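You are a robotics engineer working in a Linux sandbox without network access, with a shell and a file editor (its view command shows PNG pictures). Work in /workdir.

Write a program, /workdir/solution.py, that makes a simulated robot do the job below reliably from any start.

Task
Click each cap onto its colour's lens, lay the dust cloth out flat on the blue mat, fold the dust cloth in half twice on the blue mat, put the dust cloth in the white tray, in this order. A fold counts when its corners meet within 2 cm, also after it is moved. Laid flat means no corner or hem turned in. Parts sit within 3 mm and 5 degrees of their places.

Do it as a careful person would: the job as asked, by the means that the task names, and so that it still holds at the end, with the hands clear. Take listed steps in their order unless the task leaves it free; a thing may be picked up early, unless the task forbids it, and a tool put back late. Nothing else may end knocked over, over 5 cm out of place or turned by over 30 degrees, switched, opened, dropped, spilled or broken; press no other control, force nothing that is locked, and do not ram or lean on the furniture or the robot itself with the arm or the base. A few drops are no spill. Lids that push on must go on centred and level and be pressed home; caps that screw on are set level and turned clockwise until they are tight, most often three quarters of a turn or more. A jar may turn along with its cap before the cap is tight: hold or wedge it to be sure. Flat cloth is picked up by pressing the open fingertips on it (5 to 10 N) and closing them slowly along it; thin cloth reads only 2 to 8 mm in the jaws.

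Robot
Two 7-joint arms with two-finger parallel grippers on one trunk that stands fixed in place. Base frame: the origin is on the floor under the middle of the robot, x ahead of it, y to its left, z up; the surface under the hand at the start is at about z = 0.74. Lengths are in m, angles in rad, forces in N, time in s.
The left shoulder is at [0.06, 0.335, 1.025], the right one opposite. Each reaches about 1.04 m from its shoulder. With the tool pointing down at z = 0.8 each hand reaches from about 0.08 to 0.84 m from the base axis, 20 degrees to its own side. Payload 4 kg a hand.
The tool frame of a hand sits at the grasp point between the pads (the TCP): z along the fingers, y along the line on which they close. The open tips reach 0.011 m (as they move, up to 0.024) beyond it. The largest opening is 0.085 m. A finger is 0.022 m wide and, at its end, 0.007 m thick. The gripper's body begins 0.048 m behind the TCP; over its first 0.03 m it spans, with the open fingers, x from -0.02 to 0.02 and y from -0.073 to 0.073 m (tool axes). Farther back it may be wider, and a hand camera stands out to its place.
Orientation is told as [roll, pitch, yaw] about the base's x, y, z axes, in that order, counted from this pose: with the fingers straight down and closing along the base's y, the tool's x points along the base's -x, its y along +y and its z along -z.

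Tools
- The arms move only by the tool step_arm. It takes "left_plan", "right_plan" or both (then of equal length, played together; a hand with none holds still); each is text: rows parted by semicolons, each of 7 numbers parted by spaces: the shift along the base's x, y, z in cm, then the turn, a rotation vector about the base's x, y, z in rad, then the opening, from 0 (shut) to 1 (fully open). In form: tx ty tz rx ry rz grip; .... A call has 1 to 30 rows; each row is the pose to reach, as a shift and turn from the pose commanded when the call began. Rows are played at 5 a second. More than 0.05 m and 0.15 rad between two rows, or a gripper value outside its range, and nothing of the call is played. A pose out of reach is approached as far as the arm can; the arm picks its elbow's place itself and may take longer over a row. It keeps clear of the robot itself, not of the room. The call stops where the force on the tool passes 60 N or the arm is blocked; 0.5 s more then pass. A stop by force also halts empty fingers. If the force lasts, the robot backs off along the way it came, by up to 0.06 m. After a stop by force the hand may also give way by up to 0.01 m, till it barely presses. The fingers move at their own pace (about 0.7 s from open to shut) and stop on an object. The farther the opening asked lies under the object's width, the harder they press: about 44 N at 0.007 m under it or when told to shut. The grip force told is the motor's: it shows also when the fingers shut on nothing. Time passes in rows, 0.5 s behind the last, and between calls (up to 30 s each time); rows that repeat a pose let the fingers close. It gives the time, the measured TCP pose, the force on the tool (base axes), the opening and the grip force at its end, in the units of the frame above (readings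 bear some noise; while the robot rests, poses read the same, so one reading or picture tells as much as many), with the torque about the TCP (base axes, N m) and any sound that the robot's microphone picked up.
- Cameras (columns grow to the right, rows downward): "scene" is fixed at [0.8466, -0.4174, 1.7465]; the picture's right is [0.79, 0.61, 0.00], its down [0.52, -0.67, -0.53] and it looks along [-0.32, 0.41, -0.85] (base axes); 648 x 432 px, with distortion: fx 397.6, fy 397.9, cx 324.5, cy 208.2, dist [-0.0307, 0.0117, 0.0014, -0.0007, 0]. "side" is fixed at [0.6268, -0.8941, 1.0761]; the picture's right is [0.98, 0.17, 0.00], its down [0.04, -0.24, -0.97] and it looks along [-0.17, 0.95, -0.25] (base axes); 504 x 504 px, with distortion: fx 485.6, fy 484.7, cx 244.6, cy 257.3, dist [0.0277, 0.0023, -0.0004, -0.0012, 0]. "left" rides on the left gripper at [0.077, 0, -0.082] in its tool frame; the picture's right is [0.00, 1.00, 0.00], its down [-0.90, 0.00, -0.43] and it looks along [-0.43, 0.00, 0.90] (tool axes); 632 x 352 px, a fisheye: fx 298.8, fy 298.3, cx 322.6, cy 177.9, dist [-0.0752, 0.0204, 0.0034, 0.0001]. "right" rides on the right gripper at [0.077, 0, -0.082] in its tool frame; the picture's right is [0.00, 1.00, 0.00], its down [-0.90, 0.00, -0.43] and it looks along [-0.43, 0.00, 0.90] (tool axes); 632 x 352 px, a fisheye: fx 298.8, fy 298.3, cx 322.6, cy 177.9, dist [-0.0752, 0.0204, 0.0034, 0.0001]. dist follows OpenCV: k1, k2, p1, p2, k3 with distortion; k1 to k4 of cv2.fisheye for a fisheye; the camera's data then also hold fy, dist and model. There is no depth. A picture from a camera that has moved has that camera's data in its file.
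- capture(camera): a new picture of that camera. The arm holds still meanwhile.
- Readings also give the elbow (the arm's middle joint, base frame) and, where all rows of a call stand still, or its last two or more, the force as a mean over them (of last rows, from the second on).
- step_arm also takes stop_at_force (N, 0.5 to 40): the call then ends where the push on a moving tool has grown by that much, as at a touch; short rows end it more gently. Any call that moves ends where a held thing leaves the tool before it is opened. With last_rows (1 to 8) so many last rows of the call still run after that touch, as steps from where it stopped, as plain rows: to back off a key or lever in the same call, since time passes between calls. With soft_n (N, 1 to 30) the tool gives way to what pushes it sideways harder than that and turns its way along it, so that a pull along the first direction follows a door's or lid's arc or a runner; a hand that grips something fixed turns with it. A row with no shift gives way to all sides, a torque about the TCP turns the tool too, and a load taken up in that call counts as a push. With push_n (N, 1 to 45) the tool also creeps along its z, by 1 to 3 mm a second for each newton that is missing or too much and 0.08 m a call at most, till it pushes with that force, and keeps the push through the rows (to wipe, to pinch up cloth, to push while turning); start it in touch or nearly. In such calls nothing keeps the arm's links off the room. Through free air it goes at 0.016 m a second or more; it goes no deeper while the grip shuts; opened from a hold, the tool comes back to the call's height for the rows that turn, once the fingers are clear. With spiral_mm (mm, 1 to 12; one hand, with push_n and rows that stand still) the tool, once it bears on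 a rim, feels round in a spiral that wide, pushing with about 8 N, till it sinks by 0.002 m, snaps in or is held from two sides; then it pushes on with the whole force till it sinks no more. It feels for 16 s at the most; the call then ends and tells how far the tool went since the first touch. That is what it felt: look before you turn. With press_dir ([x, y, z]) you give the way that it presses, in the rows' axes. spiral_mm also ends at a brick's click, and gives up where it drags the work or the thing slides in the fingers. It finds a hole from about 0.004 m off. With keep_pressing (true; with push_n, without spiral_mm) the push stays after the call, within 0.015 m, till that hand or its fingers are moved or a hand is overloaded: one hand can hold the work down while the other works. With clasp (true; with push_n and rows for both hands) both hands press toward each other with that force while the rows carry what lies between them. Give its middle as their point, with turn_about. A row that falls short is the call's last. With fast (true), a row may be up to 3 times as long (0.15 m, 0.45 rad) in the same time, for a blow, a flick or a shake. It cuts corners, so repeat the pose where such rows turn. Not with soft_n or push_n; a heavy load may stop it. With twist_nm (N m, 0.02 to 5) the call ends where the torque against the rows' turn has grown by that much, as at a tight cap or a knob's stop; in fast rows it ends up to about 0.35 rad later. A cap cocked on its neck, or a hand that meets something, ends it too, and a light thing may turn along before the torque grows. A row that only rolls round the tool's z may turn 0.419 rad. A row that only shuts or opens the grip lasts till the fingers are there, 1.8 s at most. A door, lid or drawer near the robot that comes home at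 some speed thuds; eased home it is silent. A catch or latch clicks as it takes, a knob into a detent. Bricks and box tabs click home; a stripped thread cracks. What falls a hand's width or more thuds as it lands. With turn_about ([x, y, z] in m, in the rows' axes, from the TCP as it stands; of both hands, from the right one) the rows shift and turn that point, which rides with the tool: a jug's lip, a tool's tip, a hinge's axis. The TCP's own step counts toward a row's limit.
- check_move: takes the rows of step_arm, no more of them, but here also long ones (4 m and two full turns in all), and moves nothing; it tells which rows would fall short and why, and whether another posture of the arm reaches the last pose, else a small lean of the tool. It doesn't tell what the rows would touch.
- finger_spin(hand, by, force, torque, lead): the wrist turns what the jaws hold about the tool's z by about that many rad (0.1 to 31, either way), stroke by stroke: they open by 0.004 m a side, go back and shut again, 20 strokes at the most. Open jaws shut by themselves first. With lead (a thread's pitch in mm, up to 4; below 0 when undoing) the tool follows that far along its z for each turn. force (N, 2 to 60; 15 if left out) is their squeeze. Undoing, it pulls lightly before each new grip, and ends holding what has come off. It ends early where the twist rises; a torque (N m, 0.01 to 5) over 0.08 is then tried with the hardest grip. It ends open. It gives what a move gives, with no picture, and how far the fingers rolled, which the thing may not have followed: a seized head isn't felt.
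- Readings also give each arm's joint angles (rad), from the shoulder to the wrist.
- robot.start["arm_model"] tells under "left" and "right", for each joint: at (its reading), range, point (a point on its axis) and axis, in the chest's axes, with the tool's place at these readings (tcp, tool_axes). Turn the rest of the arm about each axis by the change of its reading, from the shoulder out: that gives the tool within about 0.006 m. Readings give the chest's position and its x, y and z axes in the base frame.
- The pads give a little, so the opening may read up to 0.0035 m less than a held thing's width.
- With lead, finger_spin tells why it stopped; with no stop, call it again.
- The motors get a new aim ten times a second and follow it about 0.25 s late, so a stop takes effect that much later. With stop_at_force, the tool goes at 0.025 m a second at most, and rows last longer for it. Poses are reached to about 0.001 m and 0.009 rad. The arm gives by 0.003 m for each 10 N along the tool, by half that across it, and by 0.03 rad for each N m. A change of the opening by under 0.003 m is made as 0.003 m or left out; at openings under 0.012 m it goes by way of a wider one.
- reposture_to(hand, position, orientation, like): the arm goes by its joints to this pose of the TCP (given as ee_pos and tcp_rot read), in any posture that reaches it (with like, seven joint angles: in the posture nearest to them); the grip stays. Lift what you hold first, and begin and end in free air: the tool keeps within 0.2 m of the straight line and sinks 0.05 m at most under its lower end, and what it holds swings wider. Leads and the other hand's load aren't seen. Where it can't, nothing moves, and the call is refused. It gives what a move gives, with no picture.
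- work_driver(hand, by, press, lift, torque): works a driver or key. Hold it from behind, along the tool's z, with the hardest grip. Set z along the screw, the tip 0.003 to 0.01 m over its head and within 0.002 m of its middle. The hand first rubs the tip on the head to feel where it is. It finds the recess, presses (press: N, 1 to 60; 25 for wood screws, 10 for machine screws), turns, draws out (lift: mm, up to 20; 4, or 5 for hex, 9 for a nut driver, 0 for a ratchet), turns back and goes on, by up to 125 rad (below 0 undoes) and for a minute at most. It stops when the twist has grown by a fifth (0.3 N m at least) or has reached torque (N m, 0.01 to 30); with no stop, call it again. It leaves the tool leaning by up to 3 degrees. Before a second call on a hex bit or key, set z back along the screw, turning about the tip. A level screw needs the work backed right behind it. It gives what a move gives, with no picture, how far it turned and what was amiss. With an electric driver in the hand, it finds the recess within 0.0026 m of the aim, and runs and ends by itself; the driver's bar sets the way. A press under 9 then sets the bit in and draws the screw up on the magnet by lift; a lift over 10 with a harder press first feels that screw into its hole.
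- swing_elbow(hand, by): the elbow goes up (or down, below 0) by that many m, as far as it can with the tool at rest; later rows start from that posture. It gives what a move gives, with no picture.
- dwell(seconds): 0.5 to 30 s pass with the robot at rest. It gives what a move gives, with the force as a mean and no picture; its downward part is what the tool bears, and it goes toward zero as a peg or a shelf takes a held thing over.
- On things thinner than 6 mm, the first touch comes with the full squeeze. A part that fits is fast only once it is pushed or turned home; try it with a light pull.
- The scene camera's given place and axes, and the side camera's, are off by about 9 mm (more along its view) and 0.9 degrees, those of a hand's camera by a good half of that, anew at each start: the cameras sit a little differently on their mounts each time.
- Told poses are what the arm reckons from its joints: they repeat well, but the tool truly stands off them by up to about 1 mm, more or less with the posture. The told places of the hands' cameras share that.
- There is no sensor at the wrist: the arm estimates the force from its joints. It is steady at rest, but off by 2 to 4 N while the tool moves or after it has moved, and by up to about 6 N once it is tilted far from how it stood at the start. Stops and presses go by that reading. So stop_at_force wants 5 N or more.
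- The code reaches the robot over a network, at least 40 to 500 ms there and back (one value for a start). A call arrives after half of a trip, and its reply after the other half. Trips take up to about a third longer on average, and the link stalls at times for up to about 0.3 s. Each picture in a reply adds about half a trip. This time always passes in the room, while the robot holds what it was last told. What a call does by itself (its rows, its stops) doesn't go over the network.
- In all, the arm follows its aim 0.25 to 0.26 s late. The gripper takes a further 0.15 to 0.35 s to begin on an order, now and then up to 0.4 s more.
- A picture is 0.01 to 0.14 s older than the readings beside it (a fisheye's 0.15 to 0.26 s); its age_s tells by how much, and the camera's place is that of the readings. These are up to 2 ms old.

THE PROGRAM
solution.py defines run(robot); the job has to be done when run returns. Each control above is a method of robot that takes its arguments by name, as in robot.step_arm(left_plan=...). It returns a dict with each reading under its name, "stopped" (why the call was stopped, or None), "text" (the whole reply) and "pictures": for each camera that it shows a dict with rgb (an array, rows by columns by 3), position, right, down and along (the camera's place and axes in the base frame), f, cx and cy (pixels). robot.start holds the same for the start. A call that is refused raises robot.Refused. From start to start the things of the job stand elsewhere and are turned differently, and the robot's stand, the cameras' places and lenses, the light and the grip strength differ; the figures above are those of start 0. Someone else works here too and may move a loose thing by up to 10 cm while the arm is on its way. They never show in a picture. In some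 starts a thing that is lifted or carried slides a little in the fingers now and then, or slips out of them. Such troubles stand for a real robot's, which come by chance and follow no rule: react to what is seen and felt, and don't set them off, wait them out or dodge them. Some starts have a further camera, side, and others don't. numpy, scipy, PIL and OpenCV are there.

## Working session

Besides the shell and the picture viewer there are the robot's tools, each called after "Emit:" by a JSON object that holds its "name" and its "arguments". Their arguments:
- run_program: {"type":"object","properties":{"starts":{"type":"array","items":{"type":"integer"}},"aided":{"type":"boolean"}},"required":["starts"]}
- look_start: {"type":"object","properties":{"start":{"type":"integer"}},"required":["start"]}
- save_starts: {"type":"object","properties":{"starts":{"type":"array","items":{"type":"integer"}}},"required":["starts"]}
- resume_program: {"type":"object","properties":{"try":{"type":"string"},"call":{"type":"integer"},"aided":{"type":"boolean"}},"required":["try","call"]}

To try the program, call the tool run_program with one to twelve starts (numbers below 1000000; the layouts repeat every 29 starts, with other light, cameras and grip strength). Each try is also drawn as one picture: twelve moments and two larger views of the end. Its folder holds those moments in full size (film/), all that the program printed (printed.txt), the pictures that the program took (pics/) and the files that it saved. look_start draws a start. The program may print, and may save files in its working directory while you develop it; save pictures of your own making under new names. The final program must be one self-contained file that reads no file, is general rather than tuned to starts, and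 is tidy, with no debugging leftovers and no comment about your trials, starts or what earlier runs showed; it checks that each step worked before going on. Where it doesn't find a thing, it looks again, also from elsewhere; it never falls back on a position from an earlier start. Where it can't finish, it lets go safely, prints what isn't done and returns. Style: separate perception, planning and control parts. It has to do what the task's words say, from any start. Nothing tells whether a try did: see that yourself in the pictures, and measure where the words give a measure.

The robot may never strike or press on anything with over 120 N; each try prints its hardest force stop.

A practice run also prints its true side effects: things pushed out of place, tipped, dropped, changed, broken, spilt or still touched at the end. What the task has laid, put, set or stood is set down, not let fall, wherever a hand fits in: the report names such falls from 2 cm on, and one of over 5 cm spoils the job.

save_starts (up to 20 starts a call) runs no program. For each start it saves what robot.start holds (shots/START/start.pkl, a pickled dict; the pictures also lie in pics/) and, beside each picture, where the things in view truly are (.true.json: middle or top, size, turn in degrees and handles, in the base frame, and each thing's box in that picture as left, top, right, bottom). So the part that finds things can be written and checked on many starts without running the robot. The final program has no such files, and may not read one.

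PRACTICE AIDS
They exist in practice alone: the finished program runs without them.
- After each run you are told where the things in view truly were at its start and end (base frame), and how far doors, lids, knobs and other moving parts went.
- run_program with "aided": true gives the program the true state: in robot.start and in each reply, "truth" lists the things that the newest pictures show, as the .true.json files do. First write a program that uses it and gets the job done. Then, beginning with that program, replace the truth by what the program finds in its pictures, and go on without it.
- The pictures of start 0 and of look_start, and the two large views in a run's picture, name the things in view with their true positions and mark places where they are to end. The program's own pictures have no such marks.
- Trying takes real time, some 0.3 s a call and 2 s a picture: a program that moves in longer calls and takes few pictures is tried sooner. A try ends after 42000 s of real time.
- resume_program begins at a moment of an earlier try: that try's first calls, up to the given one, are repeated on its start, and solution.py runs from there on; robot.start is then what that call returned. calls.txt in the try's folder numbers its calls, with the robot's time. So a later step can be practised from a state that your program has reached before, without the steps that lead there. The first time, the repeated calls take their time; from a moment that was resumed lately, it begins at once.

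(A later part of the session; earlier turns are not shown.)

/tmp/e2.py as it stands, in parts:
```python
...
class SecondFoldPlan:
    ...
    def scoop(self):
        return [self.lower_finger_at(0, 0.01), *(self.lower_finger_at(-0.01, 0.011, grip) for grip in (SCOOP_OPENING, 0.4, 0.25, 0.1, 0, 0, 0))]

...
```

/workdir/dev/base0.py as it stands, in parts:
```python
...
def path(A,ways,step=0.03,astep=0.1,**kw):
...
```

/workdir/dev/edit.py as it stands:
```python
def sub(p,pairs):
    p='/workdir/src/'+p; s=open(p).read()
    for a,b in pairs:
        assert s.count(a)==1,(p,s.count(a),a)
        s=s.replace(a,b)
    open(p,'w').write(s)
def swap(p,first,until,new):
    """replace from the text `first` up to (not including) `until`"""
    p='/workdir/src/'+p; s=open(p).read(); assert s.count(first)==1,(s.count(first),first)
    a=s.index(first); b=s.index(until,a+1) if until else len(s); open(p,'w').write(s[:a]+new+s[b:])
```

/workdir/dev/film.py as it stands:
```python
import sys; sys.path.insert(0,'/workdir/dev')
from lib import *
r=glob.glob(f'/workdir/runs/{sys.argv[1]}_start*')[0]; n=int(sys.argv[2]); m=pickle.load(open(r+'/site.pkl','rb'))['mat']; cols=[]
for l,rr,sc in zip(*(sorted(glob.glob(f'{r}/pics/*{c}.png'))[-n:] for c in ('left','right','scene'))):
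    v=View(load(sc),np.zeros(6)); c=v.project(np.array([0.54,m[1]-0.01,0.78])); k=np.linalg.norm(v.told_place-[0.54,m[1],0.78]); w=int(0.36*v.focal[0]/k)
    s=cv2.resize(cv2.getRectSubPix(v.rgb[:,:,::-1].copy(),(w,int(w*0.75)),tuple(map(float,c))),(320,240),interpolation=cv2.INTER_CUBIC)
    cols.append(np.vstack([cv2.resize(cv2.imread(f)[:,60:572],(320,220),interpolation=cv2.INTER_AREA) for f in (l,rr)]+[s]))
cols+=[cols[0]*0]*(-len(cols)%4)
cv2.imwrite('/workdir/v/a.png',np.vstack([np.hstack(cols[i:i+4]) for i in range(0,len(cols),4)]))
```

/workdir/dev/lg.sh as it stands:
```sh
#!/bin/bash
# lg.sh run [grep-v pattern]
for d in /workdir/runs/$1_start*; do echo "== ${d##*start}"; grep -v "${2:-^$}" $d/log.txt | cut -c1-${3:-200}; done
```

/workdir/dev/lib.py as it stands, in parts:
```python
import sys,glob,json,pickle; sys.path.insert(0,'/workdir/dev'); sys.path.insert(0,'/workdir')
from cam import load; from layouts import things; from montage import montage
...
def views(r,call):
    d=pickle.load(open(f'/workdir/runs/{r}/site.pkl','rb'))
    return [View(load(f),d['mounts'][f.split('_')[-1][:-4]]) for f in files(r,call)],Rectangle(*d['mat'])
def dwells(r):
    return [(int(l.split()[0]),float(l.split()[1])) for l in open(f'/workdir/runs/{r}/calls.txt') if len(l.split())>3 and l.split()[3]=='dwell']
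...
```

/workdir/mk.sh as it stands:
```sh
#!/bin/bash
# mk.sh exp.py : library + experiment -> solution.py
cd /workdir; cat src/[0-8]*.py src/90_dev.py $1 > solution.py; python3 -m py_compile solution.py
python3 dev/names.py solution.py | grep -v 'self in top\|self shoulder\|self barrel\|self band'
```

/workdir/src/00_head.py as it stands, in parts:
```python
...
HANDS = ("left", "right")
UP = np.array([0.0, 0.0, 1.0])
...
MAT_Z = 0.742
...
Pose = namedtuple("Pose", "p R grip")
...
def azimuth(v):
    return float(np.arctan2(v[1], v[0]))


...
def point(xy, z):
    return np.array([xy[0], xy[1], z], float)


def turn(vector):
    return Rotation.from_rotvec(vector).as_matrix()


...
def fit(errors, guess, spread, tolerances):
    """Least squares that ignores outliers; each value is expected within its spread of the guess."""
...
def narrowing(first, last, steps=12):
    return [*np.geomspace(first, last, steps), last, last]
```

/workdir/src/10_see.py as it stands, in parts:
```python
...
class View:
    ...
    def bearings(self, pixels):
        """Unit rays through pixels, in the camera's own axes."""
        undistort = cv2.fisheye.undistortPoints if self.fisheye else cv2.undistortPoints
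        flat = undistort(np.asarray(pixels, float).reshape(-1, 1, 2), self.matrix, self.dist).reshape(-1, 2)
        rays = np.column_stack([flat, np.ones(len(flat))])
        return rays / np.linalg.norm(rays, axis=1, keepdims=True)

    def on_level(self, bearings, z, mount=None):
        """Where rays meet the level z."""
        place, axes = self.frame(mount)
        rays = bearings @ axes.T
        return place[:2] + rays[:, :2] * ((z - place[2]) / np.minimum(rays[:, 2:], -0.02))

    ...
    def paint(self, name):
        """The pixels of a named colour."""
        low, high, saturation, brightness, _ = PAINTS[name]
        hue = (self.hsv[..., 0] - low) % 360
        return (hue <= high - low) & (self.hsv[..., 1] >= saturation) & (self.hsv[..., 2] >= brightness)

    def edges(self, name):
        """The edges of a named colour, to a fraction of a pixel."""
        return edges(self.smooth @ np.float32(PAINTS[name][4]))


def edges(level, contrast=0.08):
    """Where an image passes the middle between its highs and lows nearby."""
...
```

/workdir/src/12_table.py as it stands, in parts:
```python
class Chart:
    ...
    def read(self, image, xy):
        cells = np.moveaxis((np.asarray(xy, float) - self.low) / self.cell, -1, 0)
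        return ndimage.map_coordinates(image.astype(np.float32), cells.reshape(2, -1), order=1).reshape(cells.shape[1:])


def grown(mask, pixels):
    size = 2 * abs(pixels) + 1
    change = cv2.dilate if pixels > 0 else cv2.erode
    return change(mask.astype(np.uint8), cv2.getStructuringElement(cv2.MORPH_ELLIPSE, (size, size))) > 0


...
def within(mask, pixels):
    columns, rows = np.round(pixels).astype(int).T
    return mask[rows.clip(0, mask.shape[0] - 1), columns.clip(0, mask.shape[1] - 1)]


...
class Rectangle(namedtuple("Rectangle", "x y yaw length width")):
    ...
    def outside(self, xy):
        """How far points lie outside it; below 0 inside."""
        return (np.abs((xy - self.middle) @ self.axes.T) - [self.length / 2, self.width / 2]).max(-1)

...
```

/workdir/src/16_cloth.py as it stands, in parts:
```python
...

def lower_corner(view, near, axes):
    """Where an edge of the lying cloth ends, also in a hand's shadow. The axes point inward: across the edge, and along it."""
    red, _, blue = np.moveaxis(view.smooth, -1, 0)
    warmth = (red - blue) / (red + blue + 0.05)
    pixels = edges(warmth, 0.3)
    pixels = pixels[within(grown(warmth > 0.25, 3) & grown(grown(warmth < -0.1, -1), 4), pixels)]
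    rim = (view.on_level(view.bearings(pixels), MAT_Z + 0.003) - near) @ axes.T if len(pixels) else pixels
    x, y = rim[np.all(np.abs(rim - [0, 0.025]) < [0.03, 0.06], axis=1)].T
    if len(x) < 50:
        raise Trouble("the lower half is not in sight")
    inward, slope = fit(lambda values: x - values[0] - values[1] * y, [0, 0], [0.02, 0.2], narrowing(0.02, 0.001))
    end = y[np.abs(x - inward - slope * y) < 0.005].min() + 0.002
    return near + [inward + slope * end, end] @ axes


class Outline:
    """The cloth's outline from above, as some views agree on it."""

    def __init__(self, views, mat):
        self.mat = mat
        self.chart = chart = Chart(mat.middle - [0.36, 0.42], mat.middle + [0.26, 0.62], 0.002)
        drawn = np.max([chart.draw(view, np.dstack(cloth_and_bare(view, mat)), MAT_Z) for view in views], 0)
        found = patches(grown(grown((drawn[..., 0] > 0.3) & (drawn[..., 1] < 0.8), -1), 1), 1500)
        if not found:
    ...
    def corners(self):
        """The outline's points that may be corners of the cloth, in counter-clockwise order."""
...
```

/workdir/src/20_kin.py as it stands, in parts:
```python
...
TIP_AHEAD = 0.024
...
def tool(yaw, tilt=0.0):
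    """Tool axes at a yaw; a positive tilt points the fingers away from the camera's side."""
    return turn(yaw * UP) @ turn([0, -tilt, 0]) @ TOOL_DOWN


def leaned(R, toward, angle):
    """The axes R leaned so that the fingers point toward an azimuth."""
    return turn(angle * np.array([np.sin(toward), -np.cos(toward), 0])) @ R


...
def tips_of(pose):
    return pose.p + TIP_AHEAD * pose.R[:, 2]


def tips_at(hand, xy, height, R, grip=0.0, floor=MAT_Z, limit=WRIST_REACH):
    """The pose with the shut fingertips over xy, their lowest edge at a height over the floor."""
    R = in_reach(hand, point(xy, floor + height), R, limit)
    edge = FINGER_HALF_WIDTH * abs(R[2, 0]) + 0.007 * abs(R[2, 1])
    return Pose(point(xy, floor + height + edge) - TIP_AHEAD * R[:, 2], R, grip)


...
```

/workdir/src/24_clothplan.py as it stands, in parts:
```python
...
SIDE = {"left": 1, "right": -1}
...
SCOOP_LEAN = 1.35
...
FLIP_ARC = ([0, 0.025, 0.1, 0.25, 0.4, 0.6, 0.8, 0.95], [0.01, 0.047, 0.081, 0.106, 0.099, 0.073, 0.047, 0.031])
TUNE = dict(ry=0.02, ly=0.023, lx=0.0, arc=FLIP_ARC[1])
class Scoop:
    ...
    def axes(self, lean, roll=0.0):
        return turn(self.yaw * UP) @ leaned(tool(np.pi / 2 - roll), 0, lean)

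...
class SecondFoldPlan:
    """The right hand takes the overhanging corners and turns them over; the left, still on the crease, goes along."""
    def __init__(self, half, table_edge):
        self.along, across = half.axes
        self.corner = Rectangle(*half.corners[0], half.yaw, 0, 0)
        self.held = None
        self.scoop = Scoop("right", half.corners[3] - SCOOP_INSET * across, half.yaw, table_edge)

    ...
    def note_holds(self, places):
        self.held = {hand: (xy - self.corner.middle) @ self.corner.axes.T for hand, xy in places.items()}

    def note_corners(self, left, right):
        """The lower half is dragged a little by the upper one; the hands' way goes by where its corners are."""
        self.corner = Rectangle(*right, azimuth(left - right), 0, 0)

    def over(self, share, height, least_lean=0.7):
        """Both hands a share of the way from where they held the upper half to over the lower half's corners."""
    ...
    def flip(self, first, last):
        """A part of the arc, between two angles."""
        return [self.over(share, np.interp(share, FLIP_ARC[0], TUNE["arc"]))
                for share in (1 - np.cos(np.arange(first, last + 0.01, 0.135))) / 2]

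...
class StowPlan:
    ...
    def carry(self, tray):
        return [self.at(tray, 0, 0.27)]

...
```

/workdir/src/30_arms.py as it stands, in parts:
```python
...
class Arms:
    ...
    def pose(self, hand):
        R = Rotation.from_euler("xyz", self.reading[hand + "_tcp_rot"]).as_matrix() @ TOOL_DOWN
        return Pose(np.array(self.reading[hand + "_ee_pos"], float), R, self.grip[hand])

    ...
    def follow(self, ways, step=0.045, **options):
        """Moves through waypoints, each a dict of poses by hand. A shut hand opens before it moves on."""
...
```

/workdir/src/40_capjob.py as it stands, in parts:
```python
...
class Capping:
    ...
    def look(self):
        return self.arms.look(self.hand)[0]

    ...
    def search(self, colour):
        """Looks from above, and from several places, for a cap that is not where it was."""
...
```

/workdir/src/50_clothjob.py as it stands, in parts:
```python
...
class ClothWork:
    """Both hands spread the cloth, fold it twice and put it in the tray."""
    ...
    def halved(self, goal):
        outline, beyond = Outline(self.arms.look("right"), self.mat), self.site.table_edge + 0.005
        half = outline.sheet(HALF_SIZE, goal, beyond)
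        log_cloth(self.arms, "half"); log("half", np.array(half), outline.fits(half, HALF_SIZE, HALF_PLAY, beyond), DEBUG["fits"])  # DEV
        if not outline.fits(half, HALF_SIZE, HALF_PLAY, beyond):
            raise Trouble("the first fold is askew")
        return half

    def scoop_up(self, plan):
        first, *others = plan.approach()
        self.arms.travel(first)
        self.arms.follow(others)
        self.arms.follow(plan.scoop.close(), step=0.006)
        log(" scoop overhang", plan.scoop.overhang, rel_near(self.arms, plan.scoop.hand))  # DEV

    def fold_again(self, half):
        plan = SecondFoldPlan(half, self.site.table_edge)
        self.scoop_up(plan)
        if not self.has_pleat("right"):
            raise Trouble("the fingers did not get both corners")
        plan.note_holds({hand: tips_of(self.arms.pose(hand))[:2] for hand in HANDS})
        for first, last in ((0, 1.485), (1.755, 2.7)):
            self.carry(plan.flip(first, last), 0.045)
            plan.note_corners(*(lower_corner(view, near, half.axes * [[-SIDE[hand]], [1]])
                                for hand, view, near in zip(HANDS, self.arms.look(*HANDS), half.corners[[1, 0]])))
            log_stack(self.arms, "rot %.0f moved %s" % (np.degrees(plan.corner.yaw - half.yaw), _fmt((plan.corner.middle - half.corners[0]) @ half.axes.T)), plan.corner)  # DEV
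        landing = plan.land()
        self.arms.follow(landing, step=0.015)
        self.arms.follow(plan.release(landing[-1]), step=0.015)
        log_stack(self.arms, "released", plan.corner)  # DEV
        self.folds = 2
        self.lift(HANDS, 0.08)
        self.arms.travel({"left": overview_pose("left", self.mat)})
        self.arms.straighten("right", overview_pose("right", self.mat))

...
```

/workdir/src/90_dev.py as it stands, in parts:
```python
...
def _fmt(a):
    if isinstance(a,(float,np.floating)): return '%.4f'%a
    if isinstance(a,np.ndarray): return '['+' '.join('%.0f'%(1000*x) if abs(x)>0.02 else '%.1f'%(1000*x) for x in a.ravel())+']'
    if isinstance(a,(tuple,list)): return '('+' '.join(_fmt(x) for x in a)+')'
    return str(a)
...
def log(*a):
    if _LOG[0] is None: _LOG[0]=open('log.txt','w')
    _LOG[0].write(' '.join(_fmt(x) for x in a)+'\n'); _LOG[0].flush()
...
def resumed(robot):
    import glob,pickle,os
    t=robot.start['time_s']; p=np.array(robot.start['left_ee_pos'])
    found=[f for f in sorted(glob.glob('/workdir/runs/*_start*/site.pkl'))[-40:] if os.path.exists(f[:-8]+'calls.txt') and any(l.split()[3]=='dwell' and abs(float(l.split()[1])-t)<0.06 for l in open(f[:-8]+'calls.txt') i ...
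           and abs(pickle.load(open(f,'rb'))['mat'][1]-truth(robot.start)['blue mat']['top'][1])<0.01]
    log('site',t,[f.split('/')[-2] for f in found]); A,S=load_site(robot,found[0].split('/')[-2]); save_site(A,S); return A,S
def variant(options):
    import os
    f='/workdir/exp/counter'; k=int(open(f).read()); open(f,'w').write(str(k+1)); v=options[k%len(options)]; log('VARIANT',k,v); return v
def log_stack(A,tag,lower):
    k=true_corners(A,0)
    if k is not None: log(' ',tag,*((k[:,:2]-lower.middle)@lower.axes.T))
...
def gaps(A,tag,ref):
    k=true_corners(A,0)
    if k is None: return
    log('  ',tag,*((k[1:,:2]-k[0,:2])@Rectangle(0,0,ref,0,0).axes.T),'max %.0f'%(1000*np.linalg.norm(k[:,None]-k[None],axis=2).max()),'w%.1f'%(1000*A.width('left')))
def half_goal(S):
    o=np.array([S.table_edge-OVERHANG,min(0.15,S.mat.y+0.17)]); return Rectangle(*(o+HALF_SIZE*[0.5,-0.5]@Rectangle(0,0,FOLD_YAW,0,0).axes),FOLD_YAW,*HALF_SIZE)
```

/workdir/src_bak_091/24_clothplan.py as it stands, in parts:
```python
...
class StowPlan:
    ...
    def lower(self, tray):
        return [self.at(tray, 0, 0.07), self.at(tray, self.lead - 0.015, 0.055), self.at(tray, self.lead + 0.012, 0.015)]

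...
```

```bash
cd /workdir; cat dev/edit.py; python3 - <<'EOF'
import sys; sys.path.insert(0,'/workdir/dev')
from edit import *
swap('16_cloth.py','def lower_corner','class Outline','''def lower_corner(view, mat, near, axes):
    """Where an edge of the lying cloth ends, also in shadow, or None. The axes point inward: across the edge, and along it."""
    red, _, blue = np.moveaxis(view.smooth, -1, 0)
    warmth = (red - blue) / (red + blue + 0.05)
    warmth -= np.median(np.append(warmth[view.paint("mat")], 0))
    pixels = edges(warmth, 0.2)
    pixels = pixels[within(grown(warmth > 0.26, 3) & grown(grown(warmth < 0.08, -1), 4), pixels)]
    rim = view.on_level(view.bearings(pixels), MAT_Z + 0.003) if len(pixels) else pixels
    rim = (rim[mat.outside(rim) < -0.005] - near) @ axes.T
    x, y = rim[np.all(np.abs(rim - [0, 0.025]) < [0.03, 0.06], axis=1)].T
    if len(x) < 50:
        return None
    inward, slope = fit(lambda values: x - values[0] - values[1] * y, [0, 0], [0.02, 0.2], narrowing(0.02, 0.001))
    along = y[np.abs(x - inward - slope * y) < 0.005]
    if len(along) < 40:
        return None
    end = along.min() + 0.002
    return near + [inward + slope * end, end] @ axes


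''')
sub('24_clothplan.py',[('''        self.corner = Rectangle(*half.corners[0], half.yaw, 0, 0)
''','''        self.lower = dict(zip(HANDS, half.corners[[1, 0]]))
        self.corner = Rectangle(*half.corners[0], half.yaw, 0, 0)
'''),('''    def note_corners(self, left, right):
        """The lower half is dragged a little by the upper one; the hands' way goes by where its corners are."""
        self.corner = Rectangle(*right, azimuth(left - right), 0, 0)
''','''    def note_corners(self, seen):
        """The lower half is dragged a little by the upper one; the hands' way goes by where its corners are."""
        self.lower.update({hand: xy for hand, xy in seen.items() if xy is not None})
        self.corner = Rectangle(*self.lower["right"], azimuth(self.lower["left"] - self.lower["right"]), 0, 0)
''')])
sub('50_clothjob.py',[('''            plan.note_corners(*(lower_corner(view, near, half.axes * [[-SIDE[hand]], [1]])
                                for hand, view, near in zip(HANDS, self.arms.look(*HANDS), half.corners[[1, 0]])))
''','''            plan.note_corners({hand: lower_corner(view, self.mat, plan.lower[hand], plan.corner.axes * [[-SIDE[hand]], [1]])
                               for hand, view in zip(HANDS, self.arms.look(*HANDS))})
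''')])
EOF
cd dev; cat > t3.py <<'EOF'
from lib import *
import re
for r in sorted(glob.glob('/workdir/runs/1[234]*_start*')):
    t=open(r+'/log.txt').read(); m=re.search(r'\nhalf \[(\S+) (\S+) (\S+) (\S+) (\S+)\]',t); r=r.split('/')[-1]
    if not m or ' rot ' not in t and r[:3]!='147': continue
    half=Rectangle(*[float(x)/1000 for x in m.groups()]); t0=float(re.search(r'half t(\d+)',t)[1]); ds=[d for d,tt in dwells(r) if tt>t0+5][:2]; out=[]
    plan=SecondFoldPlan(half,0.432)
    for d in ds:
        vs,mat=views(r,d); seen={h:lower_corner(v,mat,plan.lower[h],plan.corner.axes*[[-SIDE[h]],[1]]) for h,v in zip(HANDS,vs)}; plan.note_corners(seen)
        out.append('rot %.0f %s'%(np.degrees(plan.corner.yaw-half.yaw),[None if seen[h] is None else np.round(1000*(seen[h]-half.corners[k])@half.axes.T).astype(int).tolist() for h,k in zip(HANDS,(1,0))]))
    print(r,out,re.findall(r'rot (\S+ moved \[.*?\])',t))
EOF
python3 t3.py
```

```text
def sub(p,pairs):
    p='/workdir/src/'+p; s=open(p).read()
    for a,b in pairs:
        assert s.count(a)==1,(p,s.count(a),a)
        s=s.replace(a,b)
    open(p,'w').write(s)
def swap(p,first,until,new):
    """replace from the text `first` up to (not including) `until`"""
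    p='/workdir/src/'+p; s=open(p).read(); assert s.count(first)==1,(s.count(first),first)
    a=s.index(first); b=s.index(until,a+1) if until else len(s); open(p,'w').write(s[:a]+new+s[b:])
122_start10 ['rot 11 [[-3, 19], [0, -17]]', 'rot 7 [[2, 28], [1, 3]]'] ['4 moved [-1.2 3.5]']
122_start18 ['rot -1 [[2, -32], [3, -28]]', 'rot -11 [None, [1, 5]]'] ['-3 moved [1.7 10.1]']
122_start20 ['rot 15 [[-6, 25], [1, -26]]', 'rot 12 [[-9, 20], [0, -19]]'] ['7 moved [-5.6 1.2]']
122_start23 ['rot 5 [[-1, 2], [2, -16]]', 'rot -1 [[-3, -6], [-4, -3]]'] ['-0 moved [0.1 3.3]']
122_start26 ['rot 13 [[-6, 28], [3, -18]]', 'rot 13 [None, [3, -17]]'] ['8 moved [-1.0 0.9]']
122_start3 ['rot 8 [[-3, 3], [2, -23]]', 'rot 5 [[6, 24], [7, 8]]'] ['-2 moved [1.0 8.4]']Traceback (most recent call last):
  File "/workdir/dev/t3.py", line 10, in <module>
    out.append('rot %.0f %s'%(np.degrees(plan.corner.yaw-half.yaw),[None if seen[h] is None else np.round(1000*(seen[h]-half.corners[k])@half.axes.T).astype(int).tolist() for h,k in zip(HANDS,(1,0))]))
                                                                            ~~~~^^^
KeyError: 'right'
```

```bash
cd /workdir/dev; sed -i "s/if not m or/if int(r[:3])<128 or not m or/" t3.py; python3 t3.py 2>&1 | cut -c1-190
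```

```text
Traceback (most recent call last):
  File "/workdir/dev/t3.py", line 10, in <module>
    out.append('rot %.0f %s'%(np.degrees(plan.corner.yaw-half.yaw),[None if seen[h] is None else np.round(1000*(seen[h]-half.corners[k])@half.axes.T).astype(int).tolist() for h,k in zip(HAND
                                                                            ~~~~^^^
KeyError: 'right'
```

```bash
cd /workdir/dev; sed -i "s/vs,mat=views(r,d); /vs,mat=views(r,d)\n        if len(vs)<2: continue\n        /" t3.py; python3 t3.py 2>&1 | cut -c1-190
```

```text
128_start26 ['rot 3 [None, [-1, -10]]'] ['7 moved [-2.6 1.1]', '14 moved [3.7 -15.0]']
129_start23 ['rot -3 [None, [-3, 10]]'] ['-4 moved [-2.5 13.0]', '-3 moved [-1.7 11.1]']
130_start3 ['rot -3 [None, [0, 10]]'] ['-4 moved [-0.8 12.1]', '-5 moved [0.4 12.4]']
131_start20 ['rot -2 [None, [-4, 6]]'] ['5 moved [-5.5 1.9]', '14 moved [2.1 -18.3]']
134_start26 ['rot 7 [[-9, 17], [0, -8]]', 'rot 13 [[-4, 27], [3, -16]]'] ['8 moved [-0.2 -7.3]', '14 moved [3.2 -19.1]']
135_start3 ['rot -1 [[-5, -2], [1, 1]]', 'rot 5 [[0, -5], [2, -23]]'] ['-1 moved [0.6 1.2]', '-2 moved [1.3 1.8]']
136_start20 ['rot 5 [[-8, 11], [-3, -7]]', 'rot 10 [[-4, 1], [3, -33]]'] ['5 moved [-2.6 -6.9]', '6 moved [-0.9 -16.5]']
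137_start23 ['rot -3 [[-5, -4], [-1, 6]]', 'rot 3 [[-2, -3], [1, -13]]'] ['-3 moved [-0.6 5.2]', '-2 moved [0.3 3.6]']
144_start20 ['rot 5 [[-13, 19], [-5, 1]]', 'rot 18 [[-5, 31], [5, -30]]'] ['5 moved [-5.4 1.1]', '14 moved [4.1 -17.8]']
145_start23 ['rot -4 [[-7, 0], [-2, 12]]', 'rot 4 [[-4, 0], [0, -12]]'] ['-3 moved [-1.8 11.4]', '-1 moved [-1.0 5.7]']
146_start3 ['rot -3 [[-6, 1], [-2, 11]]', 'rot 5 [[-3, 0], [-1, -17]]'] ['-3 moved [-1.1 10.0]', '-3 moved [-0.4 8.6]']
147_start26 ['rot 7 [[-13, 22], [-4, 0]]'] []
```

```bash
cd /workdir; python3 - <<'EOF'
import sys; sys.path.insert(0,'/workdir/dev')
from edit import *
sub('16_cloth.py',[('''    warmth -= np.median(np.append(warmth[view.paint("mat")], 0))
    pixels = edges(warmth, 0.2)
    pixels = pixels[within(grown(warmth > 0.26, 3) & grown(grown(warmth < 0.08, -1), 4), pixels)]
''','''    mat_warmth, mat_red = (np.median(np.append(level[view.paint("mat")], 0)) for level in (warmth, red))
    cloth, bare = (warmth > mat_warmth + 0.3) & (red > 0.7 * mat_red), warmth < mat_warmth + 0.08
    pixels = edges(warmth, 0.2)
    pixels = pixels[within(grown(cloth, 3) & grown(grown(bare, -1), 4), pixels)]
''')])
EOF
cd dev; sed -i 's/int(r\[:3\])<128/int(r[:3])<134/' t3.py; python3 t3.py 2>&1 | cut -c1-190
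```

```text
134_start26 ['rot 7 [[-9, 17], [0, -8]]', 'rot 13 [[-4, 27], [3, -16]]'] ['8 moved [-0.2 -7.3]', '14 moved [3.2 -19.1]']
135_start3 ['rot -1 [[-5, -2], [1, 1]]', 'rot -2 [[0, -5], [2, 2]]'] ['-1 moved [0.6 1.2]', '-2 moved [1.3 1.8]']
136_start20 ['rot 5 [[-8, 11], [-3, -7]]', 'rot 6 [[-5, 3], [0, -16]]'] ['5 moved [-2.6 -6.9]', '6 moved [-0.9 -16.5]']
137_start23 ['rot -3 [[-5, -4], [-1, 6]]', 'rot -2 [[-2, -3], [0, 4]]'] ['-3 moved [-0.6 5.2]', '-2 moved [0.3 3.6]']
144_start20 ['rot 5 [[-13, 19], [-5, 1]]', 'rot 14 [[-5, 31], [3, -18]]'] ['5 moved [-5.4 1.1]', '14 moved [4.1 -17.8]']
145_start23 ['rot -4 [[-7, 0], [-2, 12]]', 'rot -1 [[-4, 3], [-1, 6]]'] ['-3 moved [-1.8 11.4]', '-1 moved [-1.0 5.7]']
146_start3 ['rot -3 [[-6, 1], [-2, 11]]', 'rot -3 [[-3, 0], [-1, 9]]'] ['-3 moved [-1.1 10.0]', '-3 moved [-0.4 8.6]']
147_start26 ['rot 7 [[-13, 22], [-4, 0]]'] []
```

```bash
cd /workdir; cat > exp/r22.py <<'EOF'
def fold2(A,S,W,half,dx,lean,h,g,away):
        TUNE.update(ry=0.014,ly=0.021)
        plan=SecondFoldPlan(half,S.table_edge); W.scoop_up(plan)
        def st(tag,cams=('right',)): v=A.look(*cams); log_stack(A,tag,plan.corner); return v
        plan.note_holds({hand: tips_of(A.pose(hand))[:2] for hand in HANDS})
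        for first, last in ((0, 1.485), (1.755, 2.7)):
            W.carry(plan.flip(first, last), 0.045)
            plan.note_corners({hand: lower_corner(view, S.mat, plan.lower[hand], plan.corner.axes * [[-SIDE[hand]], [1]]) for hand, view in zip(HANDS, A.look(*HANDS))})
        log_stack(A, "rot %.0f moved %s" % (np.degrees(plan.corner.yaw - half.yaw), _fmt((plan.corner.middle - half.corners[0]) @ half.axes.T)), plan.corner)
        G=plan.corner; P=plan.over(1,h,lean); r=P['right']
        def sh(way,d): return {k:p._replace(p=p.p+point(np.array(d)@G.axes,0)) for k,p in way.items()}
        ways=[sh(plan.over(0.97,0.045,lean),[-dx,0]),sh(plan.over(1,h+0.008,lean),[-dx,0]),P] if dx else [plan.over(1,h+0.01,lean),P]
        A.follow(ways,step=0.012); st('landed')
        o=Pose(r.p+point(np.array(away[:2])@G.axes,away[2]),r.R,g)
        A.follow([{'right':o},{'right':o._replace(p=o.p+0.03*UP)}],step=0.012); st('r up')
        A.follow([{"left":tips_at("left",tips_of(P['left'])[:2]+0.025*G.axes[0],0.05,P['left'].R,0.3)}],step=0.015); st('l up'); gaps(A,'END',G.yaw)
def run(robot):
    A,S=resumed(robot); W=ClothWork(A,S)
    try:
        fold2(A,S,W,W.halved(half_goal(S)),*variant([(0,0.9,0.016,0.12,(-0.035,-0.008,0.002)),(0.022,0.75,0.014,0.25,(-0.015,0,0.05)),(0.022,0.9,0.016,0.12,(-0.035,-0.008,0.002))]))
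    except Exception as t:
        import traceback; log('CRASH',traceback.format_exc()[-300:])
EOF
echo -n 0 > exp/counter; ./mk.sh exp/r22.py
```

```text
(no output)
```

Emit:
{"name": "resume_program", "arguments": {"try": "146_start3", "call": 197, "aided": true}}

```text
start 3: the program ran to its end; ended at 340 s after 23 calls; force stops 0; side effects: none; picture: runs/148_start3/film.png
truly, at the start (base frame, m): purple lens cap middle [0.68, -0.404, 0.746], turned -147.0 degrees; red lens cap middle [0.59, -0.352, 0.746], turned 109.0 degrees; yellow lens cap middle [0.658, -0.336, 0.746], turned -20.0 degrees; green lens cap middle [0.749, -0.363, 0.746], turned -108.0 degrees; blue lens cap middle [0.487, -0.395, 0.746], turned -19.0 degrees; dust cloth middle [0.631, 0.083, 0.751], its own corners [[0.51, -0.122, 0.743], [0.657, -0.049, 0.743], [0.758, 0.28, 0.761], [0.627, 0.211, 0.743]], 38% lying open; blue mat top [0.675, 0.04, 0.742], turned -90.0 degrees; white tray top [0.673, 0.436, 0.744], turned -91.0 degrees; chamber cover middle [0.58, -0.52, 0.757], turned -90.0 degrees; scrap tray middle [0.72, -0.52, 0.751], turned -90.0 degrees
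truly, at the end (base frame, m): purple lens cap middle [0.503, -0.27, 0.776], turned -118.0 degrees; red lens cap middle [0.555, -0.27, 0.782], turned 125.0 degrees; yellow lens cap middle [0.611, -0.27, 0.79], turned 26.0 degrees; green lens cap middle [0.67, -0.27, 0.778], turned -92.0 degrees; blue lens cap middle [0.733, -0.27, 0.786], turned 50.0 degrees; dust cloth middle [0.566, -0.038, 0.748], its own corners [[0.493, -0.126, 0.744], [0.505, -0.135, 0.747], [0.523, -0.138, 0.744], [0.492, -0.127, 0.746]], 27% lying open; blue mat top [0.675, 0.04, 0.742], turned -90.0 degrees; white tray top [0.673, 0.436, 0.744], turned -91.0 degrees; chamber cover middle [0.579, -0.523, 0.757], turned -90.0 degrees
```

```bash
cd /workdir; dev/lg.sh 148 "site\|half" 180
```

```text
== 3
VARIANT 0 (0 0.9000 0.0160 0.1200 (-0.0350 -0.0080 0.0020))
 scoop overhang 0.0332 (r c1 w2.7 [-12.2 1.0 -18.4])
  rot -3 moved [-0.2 7.6] [0.2 0.4] [4.6 19.0] [2.7 19.7] [-1.0 -0.2]
  landed [-5.7 7.8] [1.8 2.0] [1.2 3.2] [-7.0 7.1]
  r up [-3.2 5.8] [5.2 -6.6] [20 -15.1] [-4.5 5.2]
  l up [-3.2 5.8] [5.2 -6.6] [21 -15.4] [-4.5 5.2]
   END [8.4 -12.4] [24 -21] [-1.3 -0.6] max 33 w25.1
```

```bash
cd /workdir; python3 - <<'EOF'
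import cv2,glob,numpy as np
fs=sorted(glob.glob(f'/workdir/runs/148_start*/pics/*_right.png'))[-5:]
im=[cv2.imread(f) for f in (fs[0],fs[1],fs[2],fs[4])]
cv2.imwrite('/workdir/v/a.png',np.vstack([np.hstack(im[:2]),np.hstack(im[2:])]))
EOF
```

```text
(no output)
```

View /workdir/v/a.png

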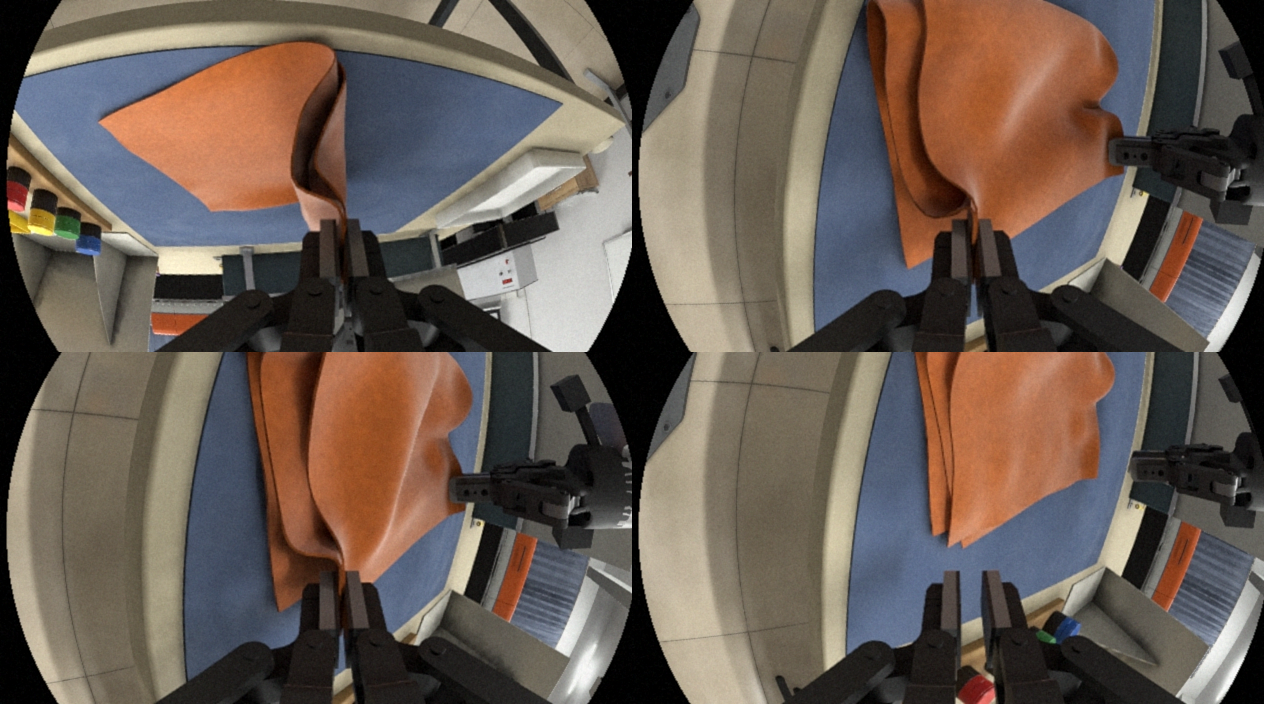

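```bash
cd /workdir; cat > exp/r23.py <<'EOF'
def fold2(A,S,W,half,twist,free,hl):
        TUNE.update(ry=0.014,ly=0.021); h,lean,g,away=0.014,0.75,0.25,(-0.015,0,0.05)
        plan=SecondFoldPlan(half,S.table_edge); W.scoop_up(plan)
        def st(tag,cams=('left','right','scene')): v=A.look(*cams); log_stack(A,tag,plan.corner); return v
        def note(vs): plan.note_corners({hand: lower_corner(view, S.mat, plan.lower[hand], plan.corner.axes * [[-SIDE[hand]], [1]]) for hand, view in vs.items()})
        plan.note_holds({hand: tips_of(A.pose(hand))[:2] for hand in HANDS})
        def way(a):
            s=(1-np.cos(a))/2; hh=np.interp(s,*FLIP_ARC); w=plan.over(s,hh); roll=min(np.pi,1.2*a)
            if twist<1: w['left']=tips_at('left',tips_of(w['left'])[:2],hh+(hl-0.014)*np.sin(a),leaned(leaned(tool(plan.corner.yaw+np.pi/2+twist*roll),plan.corner.yaw,-0.45*np.cos(a)),plan.corner.yaw+np.pi/2,0.5*np.sin(a)))
            return w
        W.carry([way(a) for a in np.arange(0,free+0.01,0.135)],0.045); st('held')
        L=A.pose('left'); A.follow([{'left':L._replace(p=L.p+[0,0,0.05],grip=0.4)}]); note({'right':st('left off')[1]})
        W.carry([{'right':way(a)['right']} for a in np.arange(free+0.135,2.71,0.135)],0.03); note({'right':st('late')[1]})
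        log_stack(A, "rot %.0f moved %s" % (np.degrees(plan.corner.yaw - half.yaw), _fmt((plan.corner.middle - half.corners[0]) @ half.axes.T)), plan.corner)
        G=plan.corner; r=plan.over(1,h,lean)['right']
        A.follow([{'right':plan.over(1,h+0.01,lean)['right']},{'right':r}],step=0.012); log_stack(A,'landed',G)
        o=Pose(r.p+point(np.array(away[:2])@G.axes,away[2]),r.R,g)
        A.follow([{'right':o},{'right':o._replace(p=o.p+0.03*UP)}],step=0.03); st('r up'); gaps(A,'END',G.yaw)
def run(robot):
    A,S=resumed(robot); W=ClothWork(A,S)
    try:
        fold2(A,S,W,W.halved(half_goal(S)),*variant([(0,1.89,0.01),(1,1.89,0)]))
    except Exception as t:
        import traceback; log('CRASH',traceback.format_exc()[-300:])
EOF
echo -n 0 > exp/counter; ./mk.sh exp/r23.py
```

```text
(no output)
```

Emit:
{"name": "resume_program", "arguments": {"try": "148_start3", "call": 197, "aided": true}}

```text
start 3: the program ran to its end; ended at 339 s after 27 calls; force stops 0; side effects: none; picture: runs/149_start3/film.png
truly, at the start (base frame, m): purple lens cap middle [0.68, -0.404, 0.746], turned -147.0 degrees; red lens cap middle [0.59, -0.352, 0.746], turned 109.0 degrees; yellow lens cap middle [0.658, -0.336, 0.746], turned -20.0 degrees; green lens cap middle [0.749, -0.363, 0.746], turned -108.0 degrees; blue lens cap middle [0.487, -0.395, 0.746], turned -19.0 degrees; dust cloth middle [0.631, 0.083, 0.751], its own corners [[0.51, -0.122, 0.743], [0.657, -0.049, 0.743], [0.758, 0.28, 0.761], [0.627, 0.211, 0.743]], 38% lying open; blue mat top [0.675, 0.04, 0.742], turned -90.0 degrees; white tray top [0.673, 0.436, 0.744], turned -91.0 degrees; chamber cover middle [0.58, -0.52, 0.757], turned -90.0 degrees; scrap tray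 middle [0.72, -0.52, 0.751], turned -90.0 degrees
truly, at the end (base frame, m): purple lens cap middle [0.503, -0.27, 0.776], turned -118.0 degrees; red lens cap middle [0.555, -0.27, 0.782], turned 125.0 degrees; yellow lens cap middle [0.611, -0.27, 0.79], turned 26.0 degrees; green lens cap middle [0.67, -0.27, 0.778], turned -92.0 degrees; blue lens cap middle [0.733, -0.27, 0.786], turned 50.0 degrees; dust cloth middle [0.553, -0.04, 0.751], its own corners [[0.504, -0.139, 0.743], [0.494, -0.137, 0.747], [0.496, -0.144, 0.746], [0.503, -0.14, 0.745]], 26% lying open; blue mat top [0.675, 0.04, 0.742], turned -90.0 degrees; white tray top [0.673, 0.436, 0.744], turned -91.0 degrees; chamber cover middle [0.579, -0.523, 0.757], turned -90.0 degrees; white tray middle [0.673, 0.436, 0.755], turned -91.0 degrees
```

```bash
cd /workdir; dev/lg.sh 149 "site\|half" 180; python3 dev/film.py 149 4
```

```text
== 3
VARIANT 0 (0 1.8900 0.0100)
 scoop overhang 0.0332 (r c1 w2.4 [-11.4 0.9 -18.8])
  held [-0.2 4.8] [18.9 98] [17.1 98] [-1.5 4.2]
  left off [-0.2 4.8] [17.1 98] [14.9 98] [-1.5 4.2]
  late [2.7 -3.3] [6.1 13.6] [5.3 17.1] [1.4 -3.9]
  rot 0 moved [1.3 -0.0] [0.1 0.9] [3.9 17.7] [3.2 21] [-1.2 0.3]
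  landed [2.1 -2.1] [3.8 -0.7] [2.2 3.3] [-0.1 -2.3]
  r up [0.8 -2.7] [-7.7 3.0] [-8.5 -4.2] [-0.5 -3.2]
   END [-8.5 5.7] [-9.3 -1.5] [-1.3 -0.5] max 11 w34.3
```

View /workdir/v/a.png

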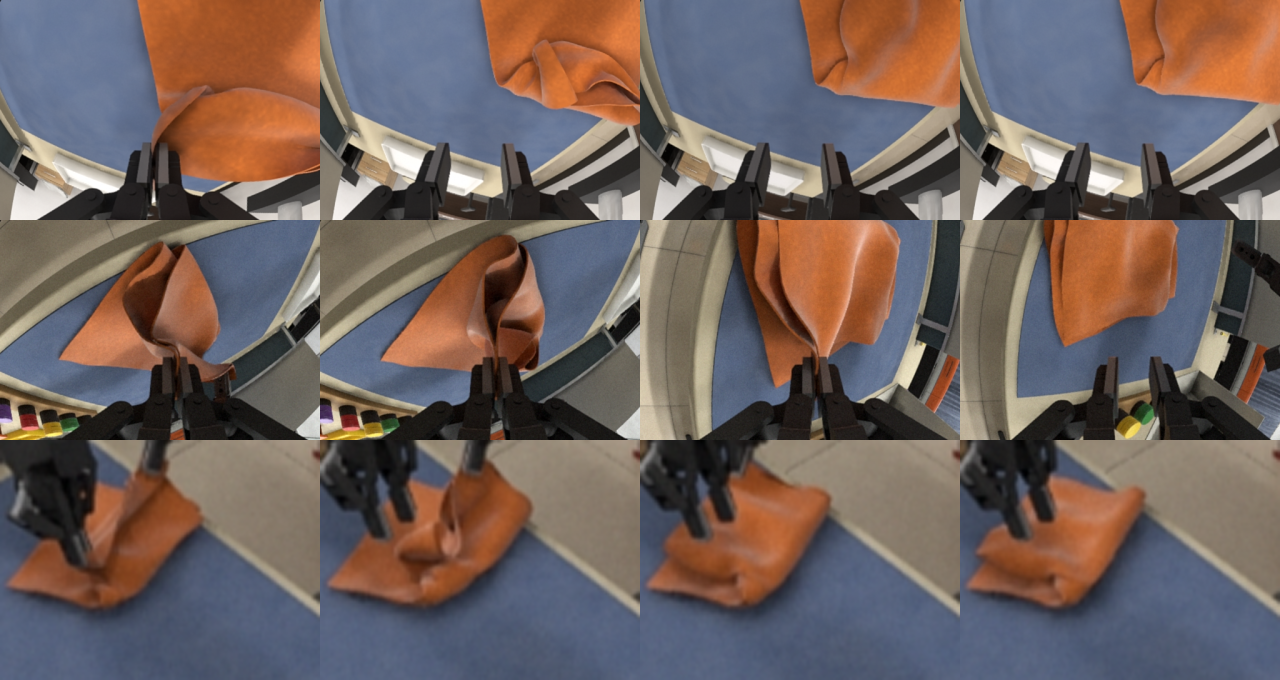

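```bash
cd /workdir; cat > exp/r24.py <<'EOF'
def fold2(A,S,W,half,tw,top):
        TUNE.update(ry=0.014,ly=0.021); h,lean,g,away=0.014,0.75,0.25,(-0.015,0,0.05)
        plan=SecondFoldPlan(half,S.table_edge); W.scoop_up(plan)
        def st(tag,cams=('left','right','scene'),note=0):
            v=A.look(*cams)
            if note: plan.note_corners({hand: lower_corner(view, S.mat, plan.lower[hand], plan.corner.axes * [[-SIDE[hand]], [1]]) for hand, view in zip(HANDS,v)}); tag+=" rot %.0f moved %s" % (np.degrees(plan.corner.yaw - half.yaw), _fmt((plan.corner.middle - half.corners[0]) @ half.axes.T))
            log_stack(A,tag,plan.corner)
        plan.note_holds({hand: tips_of(A.pose(hand))[:2] for hand in HANDS})
        def at(u,hh,roll,lroll,ln=None):
            w=plan.over(1-u/0.27,hh); G=plan.corner
            R=turn((G.yaw-plan.scoop.yaw)*UP)@plan.scoop.axes(ln or max(0.75,SCOOP_LEAN-0.35*roll),roll)
            return {'right':Pose(tips_of(w['right'])-TIP_AHEAD*R[:,2],R,0),'left':tips_at('left',tips_of(w['left'])[:2],hh-0.012*np.sin(min(roll,np.pi)),leaned(tool(G.yaw+np.pi/2+lroll),G.yaw,-0.45))}
        W.carry([at(0.262,0.047,0.35,0),at(0.22,0.115,0.9,tw[0]*0.4),at(0.13,top,1.57,tw[0])],0.035); st('top')
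        W.carry([at(0.13,top,1.57,tw[1]),at(0.155,0.15,1.5,tw[1]),at(0.165,0.115,1.5,tw[2]),at(0.145,0.10,1.7,tw[2])],0.025); st('turn',note=1)
        W.carry([at(0.095,0.073,2.3,tw[3]),at(0.045,0.047,2.8,np.pi),at(0.014,0.031,3.1,np.pi)],0.025); st('late',note=1)
        G=plan.corner; P=plan.over(1,h,lean); r=P['right']
        A.follow([plan.over(1,h+0.01,lean),P],step=0.012); log_stack(A,'landed',G)
        o=Pose(r.p+point(np.array(away[:2])@G.axes,away[2]),r.R,g)
        A.follow([{'right':o}],step=0.03); log_stack(A,'r up',G)
        A.follow([{"left":tips_at("left",tips_of(P['left'])[:2]+0.025*G.axes[0],0.05,P['left'].R,0.3)}],step=0.015); st('l up'); gaps(A,'END',G.yaw)
def run(robot):
    A,S=resumed(robot); W=ClothWork(A,S)
    try:
        fold2(A,S,W,W.halved(half_goal(S)),*variant([((0.8,3.14,3.14,3.14),0.2),((1.57,1.57,1.7,2.5),0.2)]))
    except Exception as t:
        import traceback; log('CRASH',traceback.format_exc()[-300:])
EOF
echo -n 0 > exp/counter; ./mk.sh exp/r24.py
```

```text
(no output)
```

Emit:
{"name": "resume_program", "arguments": {"try": "149_start3", "call": 197, "aided": true}}

```text
start 3: the program ran to its end; ended at 342 s after 28 calls; force stops 0; side effects: none; picture: runs/150_start3/film.png
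truly, at the start (base frame, m): purple lens cap middle [0.68, -0.404, 0.746], turned -147.0 degrees; red lens cap middle [0.59, -0.352, 0.746], turned 109.0 degrees; yellow lens cap middle [0.658, -0.336, 0.746], turned -20.0 degrees; green lens cap middle [0.749, -0.363, 0.746], turned -108.0 degrees; blue lens cap middle [0.487, -0.395, 0.746], turned -19.0 degrees; dust cloth middle [0.631, 0.083, 0.751], its own corners [[0.51, -0.122, 0.743], [0.657, -0.049, 0.743], [0.758, 0.28, 0.761], [0.627, 0.211, 0.743]], 38% lying open; blue mat top [0.675, 0.04, 0.742], turned -90.0 degrees; white tray top [0.673, 0.436, 0.744], turned -91.0 degrees; chamber cover middle [0.58, -0.52, 0.757], turned -90.0 degrees; scrap tray middle [0.72, -0.52, 0.751], turned -90.0 degrees
truly, at the end (base frame, m): purple lens cap middle [0.503, -0.27, 0.776], turned -118.0 degrees; red lens cap middle [0.555, -0.27, 0.782], turned 125.0 degrees; yellow lens cap middle [0.611, -0.27, 0.79], turned 26.0 degrees; green lens cap middle [0.67, -0.27, 0.778], turned -92.0 degrees; blue lens cap middle [0.733, -0.27, 0.786], turned 50.0 degrees; dust cloth middle [0.551, -0.02, 0.748], its own corners [[0.501, -0.12, 0.743], [0.507, -0.124, 0.745], [0.537, -0.128, 0.743], [0.501, -0.122, 0.745]], 28% lying open; blue mat top [0.675, 0.04, 0.742], turned -90.0 degrees; white tray top [0.673, 0.436, 0.744], turned -91.0 degrees; chamber cover middle [0.579, -0.523, 0.757], turned -90.0 degrees; white tray middle [0.673, 0.436, 0.755], turned -91.0 degrees
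```

```bash
cd /workdir; dev/lg.sh 150 "site\|half" 180; python3 dev/film.py 150 4
```

```text
== 3
VARIANT 0 ((0.8000 3.1400 3.1400 3.1400) 0.2000)
 scoop overhang 0.0332 (r c1 w2.4 [-12.9 0.9 -19.1])
  top [-0.9 21] [23 144] [22 143] [-2.2 21]
  turn rot 3 moved [-1.1 31] [2.6 -1.2] [28 125] [27 124] [1.3 -1.7]
  late rot 6 moved [1.9 23] [-0.7 1.0] [3.1 23] [1.8 25] [-2.0 0.6]
  landed [0.9 -6.7] [3.3 -0.0] [2.5 2.7] [-0.5 -7.1]
  r up [4.0 -7.2] [7.4 -13.6] [32 -31] [3.1 -9.0]
  l up [4.0 -7.2] [7.4 -13.6] [32 -31] [3.1 -9.0]
   END [3.4 -6.4] [28 -24] [-0.9 -1.8] max 37 w25.1
```

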